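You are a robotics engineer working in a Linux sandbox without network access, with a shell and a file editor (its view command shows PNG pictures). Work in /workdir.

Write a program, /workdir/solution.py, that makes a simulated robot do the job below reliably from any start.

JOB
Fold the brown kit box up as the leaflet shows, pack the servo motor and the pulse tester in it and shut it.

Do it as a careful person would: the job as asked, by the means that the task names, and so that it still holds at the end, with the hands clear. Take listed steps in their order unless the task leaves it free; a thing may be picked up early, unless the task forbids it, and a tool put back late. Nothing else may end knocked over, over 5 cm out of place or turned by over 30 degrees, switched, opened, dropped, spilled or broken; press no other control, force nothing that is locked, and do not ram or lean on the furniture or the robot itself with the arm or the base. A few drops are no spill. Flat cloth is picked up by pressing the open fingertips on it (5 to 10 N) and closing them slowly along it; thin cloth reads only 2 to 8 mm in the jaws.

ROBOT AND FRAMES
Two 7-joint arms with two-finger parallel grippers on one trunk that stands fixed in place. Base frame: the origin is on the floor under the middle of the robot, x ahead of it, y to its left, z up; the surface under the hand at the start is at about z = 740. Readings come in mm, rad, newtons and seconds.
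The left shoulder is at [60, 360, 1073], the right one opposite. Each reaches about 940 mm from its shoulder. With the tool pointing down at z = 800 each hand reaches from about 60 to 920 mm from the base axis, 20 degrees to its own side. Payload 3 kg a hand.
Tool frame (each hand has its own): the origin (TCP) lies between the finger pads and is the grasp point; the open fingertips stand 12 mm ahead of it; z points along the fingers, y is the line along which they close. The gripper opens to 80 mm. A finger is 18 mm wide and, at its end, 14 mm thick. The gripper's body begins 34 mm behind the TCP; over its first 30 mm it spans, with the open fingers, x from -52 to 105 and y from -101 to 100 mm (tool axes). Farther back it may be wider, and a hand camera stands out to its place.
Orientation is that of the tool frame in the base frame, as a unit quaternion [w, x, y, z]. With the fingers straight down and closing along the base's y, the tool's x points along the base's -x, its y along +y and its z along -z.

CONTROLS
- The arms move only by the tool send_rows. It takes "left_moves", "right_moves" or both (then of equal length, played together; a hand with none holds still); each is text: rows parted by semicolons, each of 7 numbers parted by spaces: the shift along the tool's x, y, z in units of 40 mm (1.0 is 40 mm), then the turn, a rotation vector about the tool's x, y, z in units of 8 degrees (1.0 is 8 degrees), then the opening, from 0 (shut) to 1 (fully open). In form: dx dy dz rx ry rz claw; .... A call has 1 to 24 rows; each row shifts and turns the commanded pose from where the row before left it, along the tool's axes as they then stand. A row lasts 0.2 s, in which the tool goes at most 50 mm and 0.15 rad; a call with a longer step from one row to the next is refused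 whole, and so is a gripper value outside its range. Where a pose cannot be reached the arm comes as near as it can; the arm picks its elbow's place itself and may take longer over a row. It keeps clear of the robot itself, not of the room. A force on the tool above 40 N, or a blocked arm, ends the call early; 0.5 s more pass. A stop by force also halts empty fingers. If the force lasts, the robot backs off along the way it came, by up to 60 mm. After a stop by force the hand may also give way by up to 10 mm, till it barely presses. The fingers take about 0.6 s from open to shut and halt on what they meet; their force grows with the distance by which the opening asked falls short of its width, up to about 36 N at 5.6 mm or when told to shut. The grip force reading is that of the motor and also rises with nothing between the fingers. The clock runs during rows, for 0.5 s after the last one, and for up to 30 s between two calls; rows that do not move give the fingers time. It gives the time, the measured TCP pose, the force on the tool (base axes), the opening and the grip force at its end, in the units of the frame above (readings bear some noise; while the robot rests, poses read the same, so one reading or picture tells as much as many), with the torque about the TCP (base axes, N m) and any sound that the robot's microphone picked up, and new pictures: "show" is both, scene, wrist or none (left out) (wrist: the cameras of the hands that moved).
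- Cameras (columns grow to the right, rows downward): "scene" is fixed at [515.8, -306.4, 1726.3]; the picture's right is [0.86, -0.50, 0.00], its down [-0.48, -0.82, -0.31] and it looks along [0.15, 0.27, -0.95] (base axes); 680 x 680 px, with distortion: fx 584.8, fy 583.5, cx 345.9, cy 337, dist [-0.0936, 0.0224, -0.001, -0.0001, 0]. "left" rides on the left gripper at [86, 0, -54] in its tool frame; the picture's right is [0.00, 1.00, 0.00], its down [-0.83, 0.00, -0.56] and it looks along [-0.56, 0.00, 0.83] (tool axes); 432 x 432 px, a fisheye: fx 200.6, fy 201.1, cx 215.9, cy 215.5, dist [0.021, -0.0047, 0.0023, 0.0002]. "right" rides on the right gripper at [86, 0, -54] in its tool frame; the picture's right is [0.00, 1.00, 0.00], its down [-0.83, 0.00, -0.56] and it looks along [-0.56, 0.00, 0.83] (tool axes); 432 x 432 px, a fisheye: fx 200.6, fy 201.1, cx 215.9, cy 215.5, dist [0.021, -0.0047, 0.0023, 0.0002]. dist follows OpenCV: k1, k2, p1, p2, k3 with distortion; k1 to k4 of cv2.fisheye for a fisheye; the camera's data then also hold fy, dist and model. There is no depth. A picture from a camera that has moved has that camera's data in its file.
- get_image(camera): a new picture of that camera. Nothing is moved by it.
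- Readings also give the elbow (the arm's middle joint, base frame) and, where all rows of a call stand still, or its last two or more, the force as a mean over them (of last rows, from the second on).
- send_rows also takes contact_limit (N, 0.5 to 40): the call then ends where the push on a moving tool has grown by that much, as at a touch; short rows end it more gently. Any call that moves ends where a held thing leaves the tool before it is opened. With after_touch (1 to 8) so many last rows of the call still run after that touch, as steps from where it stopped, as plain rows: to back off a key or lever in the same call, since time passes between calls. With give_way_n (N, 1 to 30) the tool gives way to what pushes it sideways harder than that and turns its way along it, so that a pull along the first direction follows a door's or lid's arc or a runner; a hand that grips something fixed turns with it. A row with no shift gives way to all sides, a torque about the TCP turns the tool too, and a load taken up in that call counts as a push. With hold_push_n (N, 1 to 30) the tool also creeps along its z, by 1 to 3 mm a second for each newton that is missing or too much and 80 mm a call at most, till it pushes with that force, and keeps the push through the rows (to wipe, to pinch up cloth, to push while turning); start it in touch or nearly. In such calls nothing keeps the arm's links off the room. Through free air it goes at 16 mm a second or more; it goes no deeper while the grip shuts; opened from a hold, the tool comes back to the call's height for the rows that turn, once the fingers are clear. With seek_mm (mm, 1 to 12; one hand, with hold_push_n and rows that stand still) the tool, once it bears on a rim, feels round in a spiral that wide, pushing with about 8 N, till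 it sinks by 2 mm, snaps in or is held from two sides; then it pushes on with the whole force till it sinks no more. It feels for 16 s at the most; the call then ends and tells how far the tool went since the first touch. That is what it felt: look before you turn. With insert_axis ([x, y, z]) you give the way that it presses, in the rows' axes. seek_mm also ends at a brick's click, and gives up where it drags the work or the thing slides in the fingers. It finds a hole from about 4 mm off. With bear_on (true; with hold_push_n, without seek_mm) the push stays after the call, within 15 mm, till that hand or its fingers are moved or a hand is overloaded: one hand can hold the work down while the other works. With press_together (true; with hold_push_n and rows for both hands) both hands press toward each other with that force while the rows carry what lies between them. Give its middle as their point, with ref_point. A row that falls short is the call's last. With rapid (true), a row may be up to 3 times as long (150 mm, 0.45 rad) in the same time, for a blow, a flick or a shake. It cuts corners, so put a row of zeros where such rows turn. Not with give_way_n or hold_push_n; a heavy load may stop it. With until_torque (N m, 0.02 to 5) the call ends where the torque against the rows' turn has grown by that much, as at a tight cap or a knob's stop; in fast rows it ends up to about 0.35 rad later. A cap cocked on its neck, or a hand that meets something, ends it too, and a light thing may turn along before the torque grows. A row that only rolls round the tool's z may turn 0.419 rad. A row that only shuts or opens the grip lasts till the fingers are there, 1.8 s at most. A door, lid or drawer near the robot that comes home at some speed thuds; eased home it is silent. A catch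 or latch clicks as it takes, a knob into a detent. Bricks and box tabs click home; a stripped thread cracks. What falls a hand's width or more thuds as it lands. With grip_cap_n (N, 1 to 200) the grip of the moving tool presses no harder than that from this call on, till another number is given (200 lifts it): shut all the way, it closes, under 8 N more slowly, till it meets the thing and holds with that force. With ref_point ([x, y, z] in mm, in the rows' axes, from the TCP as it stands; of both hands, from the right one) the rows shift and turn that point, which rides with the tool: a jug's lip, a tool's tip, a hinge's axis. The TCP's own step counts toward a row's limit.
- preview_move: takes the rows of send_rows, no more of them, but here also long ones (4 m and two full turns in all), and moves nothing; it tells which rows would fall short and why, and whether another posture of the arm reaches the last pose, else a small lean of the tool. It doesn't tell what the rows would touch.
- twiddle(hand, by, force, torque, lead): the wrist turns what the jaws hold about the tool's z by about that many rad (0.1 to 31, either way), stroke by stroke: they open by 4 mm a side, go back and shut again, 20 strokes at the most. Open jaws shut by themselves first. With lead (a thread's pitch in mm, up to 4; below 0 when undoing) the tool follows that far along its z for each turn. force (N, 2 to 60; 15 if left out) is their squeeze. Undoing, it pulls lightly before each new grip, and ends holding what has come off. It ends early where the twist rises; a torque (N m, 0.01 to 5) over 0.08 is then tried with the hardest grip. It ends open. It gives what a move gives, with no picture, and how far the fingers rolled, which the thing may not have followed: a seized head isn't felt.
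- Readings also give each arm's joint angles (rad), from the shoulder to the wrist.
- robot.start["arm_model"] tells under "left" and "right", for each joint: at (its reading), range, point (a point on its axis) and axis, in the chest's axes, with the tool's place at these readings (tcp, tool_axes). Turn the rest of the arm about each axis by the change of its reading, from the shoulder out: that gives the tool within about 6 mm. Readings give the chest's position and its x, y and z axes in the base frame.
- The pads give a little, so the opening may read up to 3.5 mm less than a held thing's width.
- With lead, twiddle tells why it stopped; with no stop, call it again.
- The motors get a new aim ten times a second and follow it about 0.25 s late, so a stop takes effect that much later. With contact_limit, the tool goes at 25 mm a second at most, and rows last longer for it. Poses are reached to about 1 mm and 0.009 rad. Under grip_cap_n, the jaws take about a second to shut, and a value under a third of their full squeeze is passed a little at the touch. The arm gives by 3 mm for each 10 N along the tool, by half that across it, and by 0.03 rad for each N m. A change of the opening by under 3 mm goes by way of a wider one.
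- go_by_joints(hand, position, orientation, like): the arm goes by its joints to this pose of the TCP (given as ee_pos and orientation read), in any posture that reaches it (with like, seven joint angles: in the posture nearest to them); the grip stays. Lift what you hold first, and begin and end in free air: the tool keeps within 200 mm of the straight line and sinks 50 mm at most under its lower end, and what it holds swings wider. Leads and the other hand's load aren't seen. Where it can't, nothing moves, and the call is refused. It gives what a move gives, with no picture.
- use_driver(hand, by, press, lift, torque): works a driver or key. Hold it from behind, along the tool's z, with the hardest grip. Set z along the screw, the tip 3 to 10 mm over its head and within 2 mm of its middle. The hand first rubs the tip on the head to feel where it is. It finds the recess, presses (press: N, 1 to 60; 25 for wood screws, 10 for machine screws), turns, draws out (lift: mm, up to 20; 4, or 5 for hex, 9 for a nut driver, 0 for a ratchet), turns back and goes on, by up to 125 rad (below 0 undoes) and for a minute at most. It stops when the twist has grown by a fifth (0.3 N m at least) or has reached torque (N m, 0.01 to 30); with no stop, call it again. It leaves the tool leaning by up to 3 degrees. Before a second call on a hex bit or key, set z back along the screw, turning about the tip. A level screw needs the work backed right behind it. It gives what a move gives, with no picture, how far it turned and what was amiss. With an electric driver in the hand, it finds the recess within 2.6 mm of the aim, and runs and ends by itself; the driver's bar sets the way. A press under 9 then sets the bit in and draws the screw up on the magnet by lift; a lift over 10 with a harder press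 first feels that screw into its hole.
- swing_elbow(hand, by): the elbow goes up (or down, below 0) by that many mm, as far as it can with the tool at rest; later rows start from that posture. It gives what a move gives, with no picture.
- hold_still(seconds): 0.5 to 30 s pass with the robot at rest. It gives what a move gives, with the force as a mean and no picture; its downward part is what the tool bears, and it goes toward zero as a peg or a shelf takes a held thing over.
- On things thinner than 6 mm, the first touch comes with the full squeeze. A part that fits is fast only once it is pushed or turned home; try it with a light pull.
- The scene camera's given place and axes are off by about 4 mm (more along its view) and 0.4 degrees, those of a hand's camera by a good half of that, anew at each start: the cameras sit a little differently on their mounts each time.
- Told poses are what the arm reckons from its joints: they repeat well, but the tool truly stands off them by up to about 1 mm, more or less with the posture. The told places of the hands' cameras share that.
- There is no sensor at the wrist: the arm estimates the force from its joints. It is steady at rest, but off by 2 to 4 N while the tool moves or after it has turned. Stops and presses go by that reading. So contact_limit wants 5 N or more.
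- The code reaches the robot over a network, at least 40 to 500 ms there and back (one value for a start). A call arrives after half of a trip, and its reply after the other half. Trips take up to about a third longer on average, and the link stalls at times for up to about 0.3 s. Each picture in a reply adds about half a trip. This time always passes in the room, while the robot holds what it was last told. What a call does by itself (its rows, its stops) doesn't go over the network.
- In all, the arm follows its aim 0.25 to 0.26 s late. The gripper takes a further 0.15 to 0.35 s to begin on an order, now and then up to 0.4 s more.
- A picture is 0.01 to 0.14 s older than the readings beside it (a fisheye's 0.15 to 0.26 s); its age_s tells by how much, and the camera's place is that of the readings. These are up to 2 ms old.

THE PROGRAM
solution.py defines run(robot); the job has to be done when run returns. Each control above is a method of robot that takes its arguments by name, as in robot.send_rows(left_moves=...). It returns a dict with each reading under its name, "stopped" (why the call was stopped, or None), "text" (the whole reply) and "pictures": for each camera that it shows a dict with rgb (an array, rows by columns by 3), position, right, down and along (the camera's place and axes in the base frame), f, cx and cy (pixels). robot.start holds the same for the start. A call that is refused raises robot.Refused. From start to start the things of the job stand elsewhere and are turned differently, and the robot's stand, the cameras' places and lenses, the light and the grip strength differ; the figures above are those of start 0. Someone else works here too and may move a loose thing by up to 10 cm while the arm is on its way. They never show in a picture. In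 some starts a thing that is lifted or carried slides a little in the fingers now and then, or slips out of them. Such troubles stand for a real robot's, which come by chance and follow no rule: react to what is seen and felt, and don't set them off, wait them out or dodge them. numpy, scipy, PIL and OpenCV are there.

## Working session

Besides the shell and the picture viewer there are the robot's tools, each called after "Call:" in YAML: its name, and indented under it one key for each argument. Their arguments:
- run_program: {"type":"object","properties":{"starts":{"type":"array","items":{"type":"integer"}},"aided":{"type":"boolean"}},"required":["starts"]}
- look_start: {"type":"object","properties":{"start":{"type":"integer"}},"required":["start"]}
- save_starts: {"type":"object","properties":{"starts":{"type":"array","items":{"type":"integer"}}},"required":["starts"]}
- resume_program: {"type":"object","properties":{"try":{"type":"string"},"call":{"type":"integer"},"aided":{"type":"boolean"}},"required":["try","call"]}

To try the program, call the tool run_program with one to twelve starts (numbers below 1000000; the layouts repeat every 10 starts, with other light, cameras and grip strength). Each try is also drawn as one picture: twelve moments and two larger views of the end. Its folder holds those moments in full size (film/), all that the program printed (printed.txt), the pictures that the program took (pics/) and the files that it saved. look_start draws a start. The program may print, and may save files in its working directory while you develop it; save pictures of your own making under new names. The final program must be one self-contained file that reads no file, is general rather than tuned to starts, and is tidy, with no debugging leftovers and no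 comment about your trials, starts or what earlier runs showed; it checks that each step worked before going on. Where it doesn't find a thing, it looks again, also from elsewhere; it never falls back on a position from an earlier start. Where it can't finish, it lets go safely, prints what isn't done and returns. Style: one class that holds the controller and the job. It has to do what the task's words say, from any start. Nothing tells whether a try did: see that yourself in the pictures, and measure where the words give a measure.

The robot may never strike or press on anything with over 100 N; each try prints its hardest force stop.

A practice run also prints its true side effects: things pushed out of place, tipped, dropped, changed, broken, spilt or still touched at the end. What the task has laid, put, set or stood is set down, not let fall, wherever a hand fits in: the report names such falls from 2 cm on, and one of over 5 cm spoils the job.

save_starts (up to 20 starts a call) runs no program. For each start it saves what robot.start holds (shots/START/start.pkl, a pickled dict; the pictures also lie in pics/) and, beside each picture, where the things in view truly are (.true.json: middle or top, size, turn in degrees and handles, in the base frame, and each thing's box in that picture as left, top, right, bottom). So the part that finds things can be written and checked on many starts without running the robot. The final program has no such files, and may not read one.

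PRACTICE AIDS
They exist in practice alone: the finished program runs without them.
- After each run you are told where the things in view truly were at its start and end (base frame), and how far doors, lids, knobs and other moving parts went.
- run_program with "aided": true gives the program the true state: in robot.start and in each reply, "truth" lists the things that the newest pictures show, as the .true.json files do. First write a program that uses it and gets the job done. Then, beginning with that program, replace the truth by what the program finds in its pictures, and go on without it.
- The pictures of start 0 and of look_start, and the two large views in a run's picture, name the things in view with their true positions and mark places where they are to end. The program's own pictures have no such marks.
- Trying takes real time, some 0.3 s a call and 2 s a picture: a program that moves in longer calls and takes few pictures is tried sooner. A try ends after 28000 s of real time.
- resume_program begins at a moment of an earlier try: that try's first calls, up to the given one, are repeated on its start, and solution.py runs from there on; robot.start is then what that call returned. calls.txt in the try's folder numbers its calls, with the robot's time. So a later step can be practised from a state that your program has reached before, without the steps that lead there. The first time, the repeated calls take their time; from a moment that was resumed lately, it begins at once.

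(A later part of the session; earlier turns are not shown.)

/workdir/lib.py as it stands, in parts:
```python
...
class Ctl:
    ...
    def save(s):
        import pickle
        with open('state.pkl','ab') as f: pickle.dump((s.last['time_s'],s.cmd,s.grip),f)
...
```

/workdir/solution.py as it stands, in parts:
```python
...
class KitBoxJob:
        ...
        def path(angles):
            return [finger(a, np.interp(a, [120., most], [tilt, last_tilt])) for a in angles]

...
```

View /workdir/v/s.png

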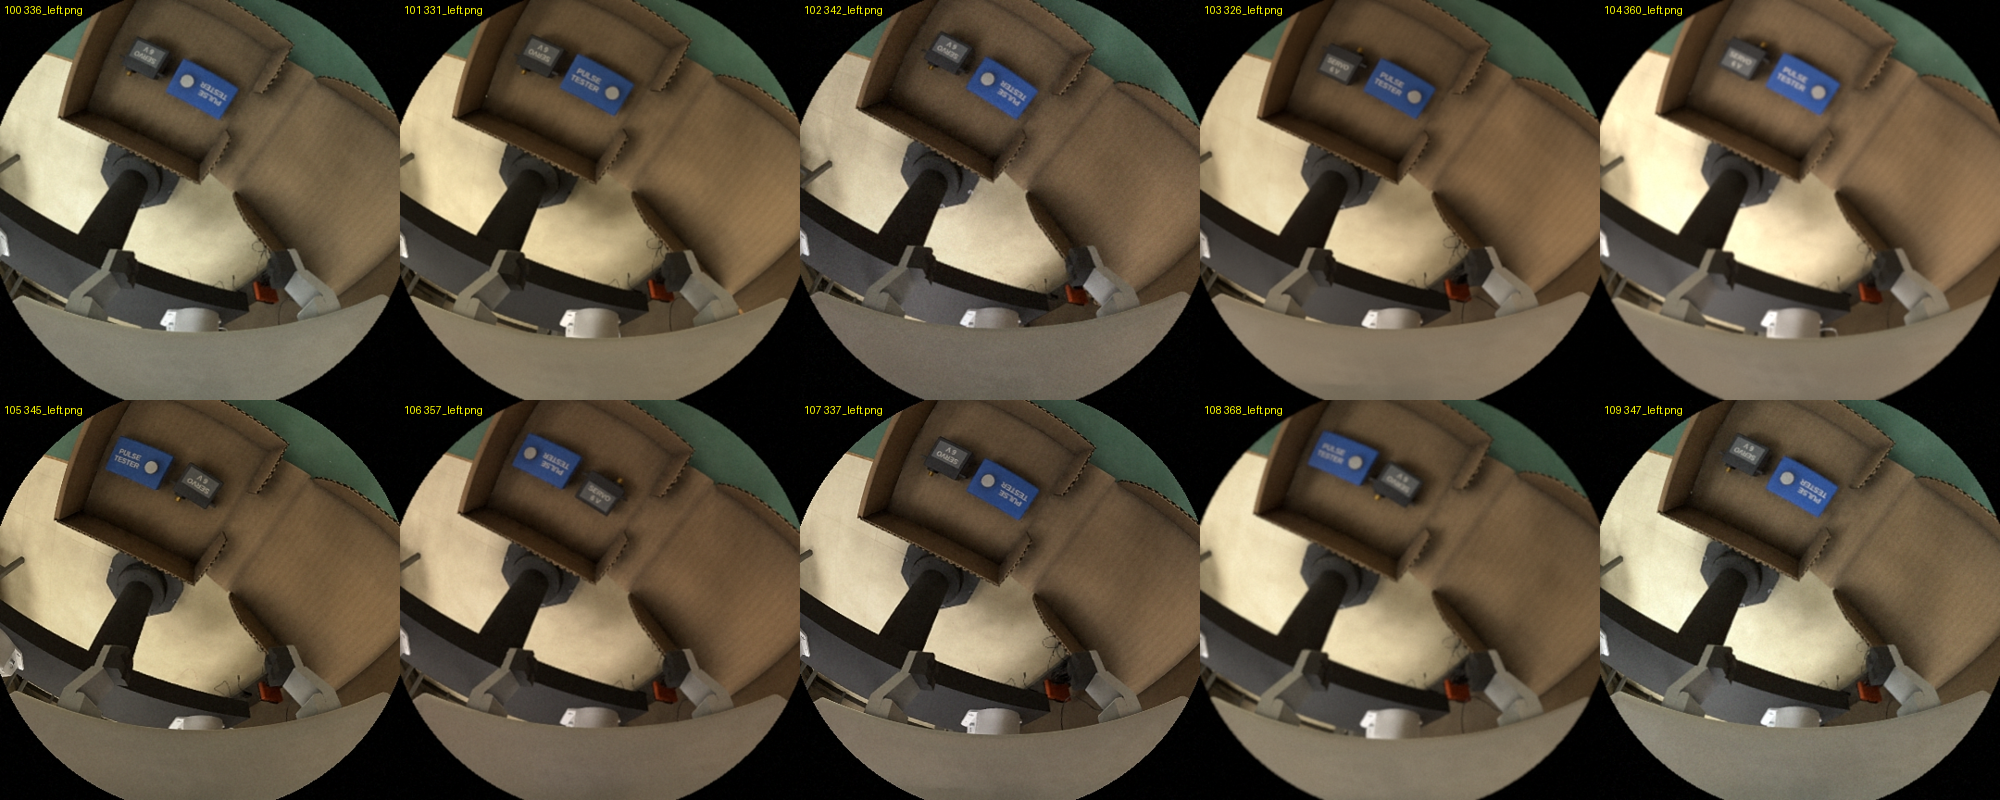

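```bash
cd /workdir && cat > /tmp/sheet2.py <<'E'
import glob,os
from PIL import Image,ImageDraw
S=Image.new('RGB',(5*400,4*400))
for k,d in enumerate(sorted(glob.glob('runs/059_start10*'))):
    for j,f in enumerate((sorted(glob.glob(d+'/film/*.png'))[-1], sorted(glob.glob(d+'/pics/*.png'))[-2])):
        im=Image.open(f).convert('RGB'); im.thumbnail((400,400))
        ImageDraw.Draw(im).text((4,4),d[-3:]+' '+os.path.basename(f),fill=(255,255,0))
        S.paste(im,((k%5)*400,((k//5)*2+j)*400))
S.save('v/s3.png')
E
python3 /tmp/sheet2.py; for d in runs/059_start10*; do cmp $d/solution.py solution.py && echo $d $(cat $d/printed.txt | tail -2); done
```

```text
runs/059_start100 The box is folded, packed and shut.
runs/059_start101 The box is folded, packed and shut.
runs/059_start102 The box is folded, packed and shut.
runs/059_start103 The box is folded, packed and shut.
runs/059_start104 The box is folded, packed and shut.
runs/059_start105 The box is folded, packed and shut.
runs/059_start106 The box is folded, packed and shut.
runs/059_start107 The box is folded, packed and shut.
runs/059_start108 The box is folded, packed and shut.
runs/059_start109 The box is folded, packed and shut.
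```

View /workdir/v/s3.png

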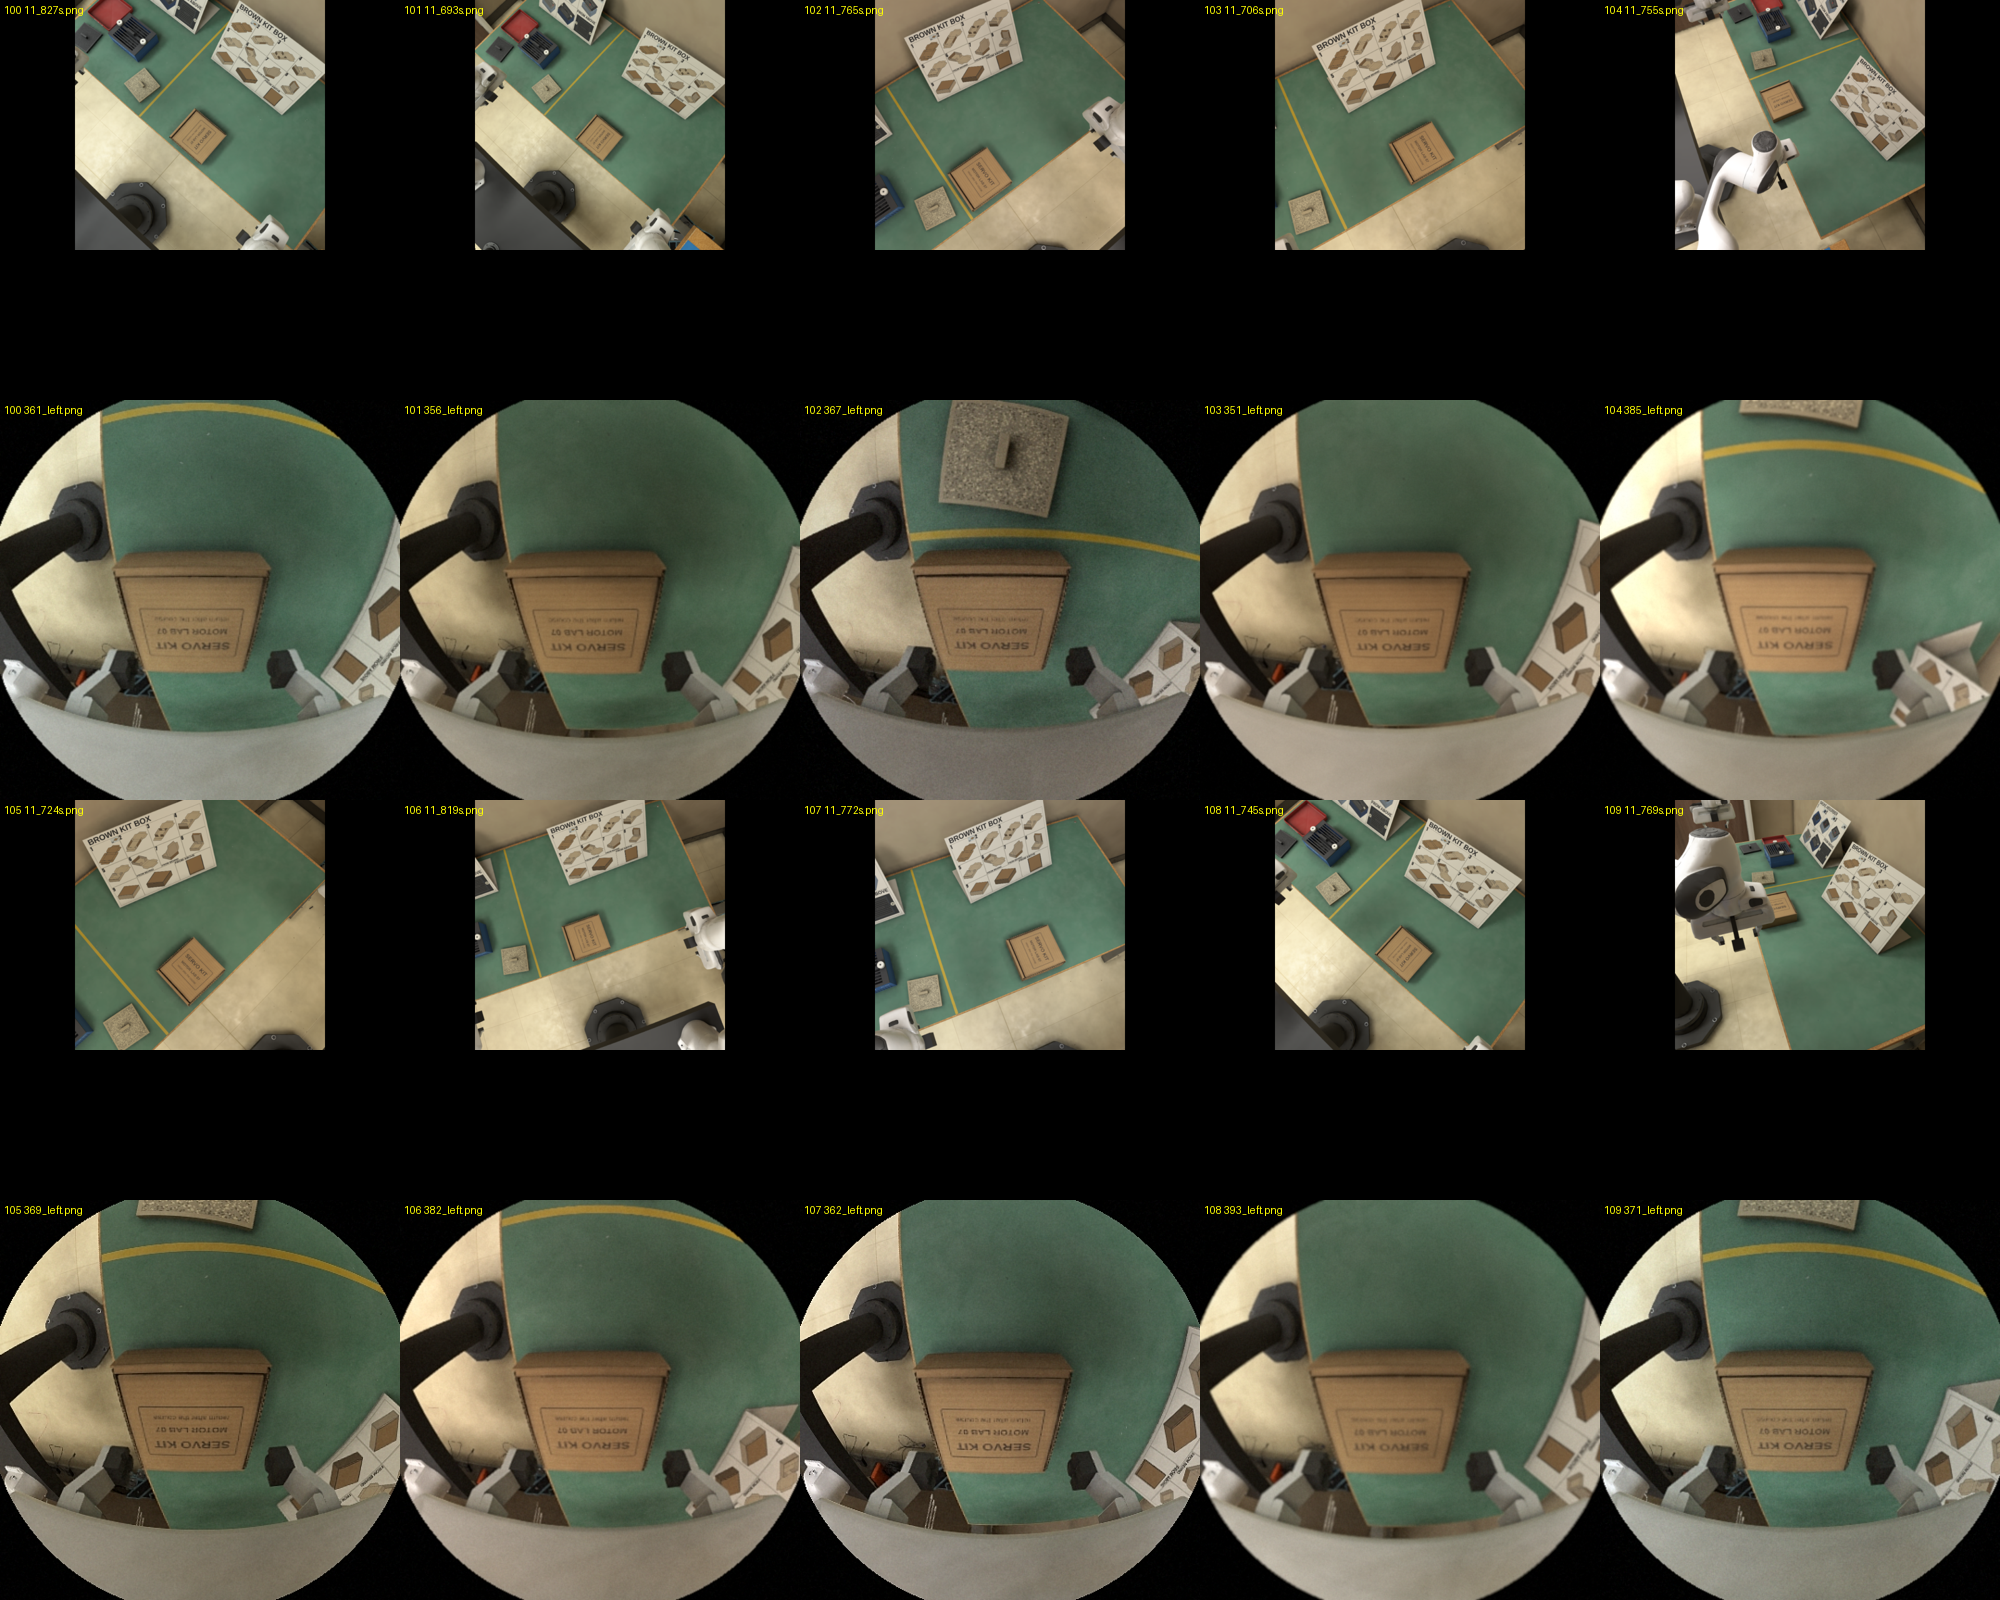

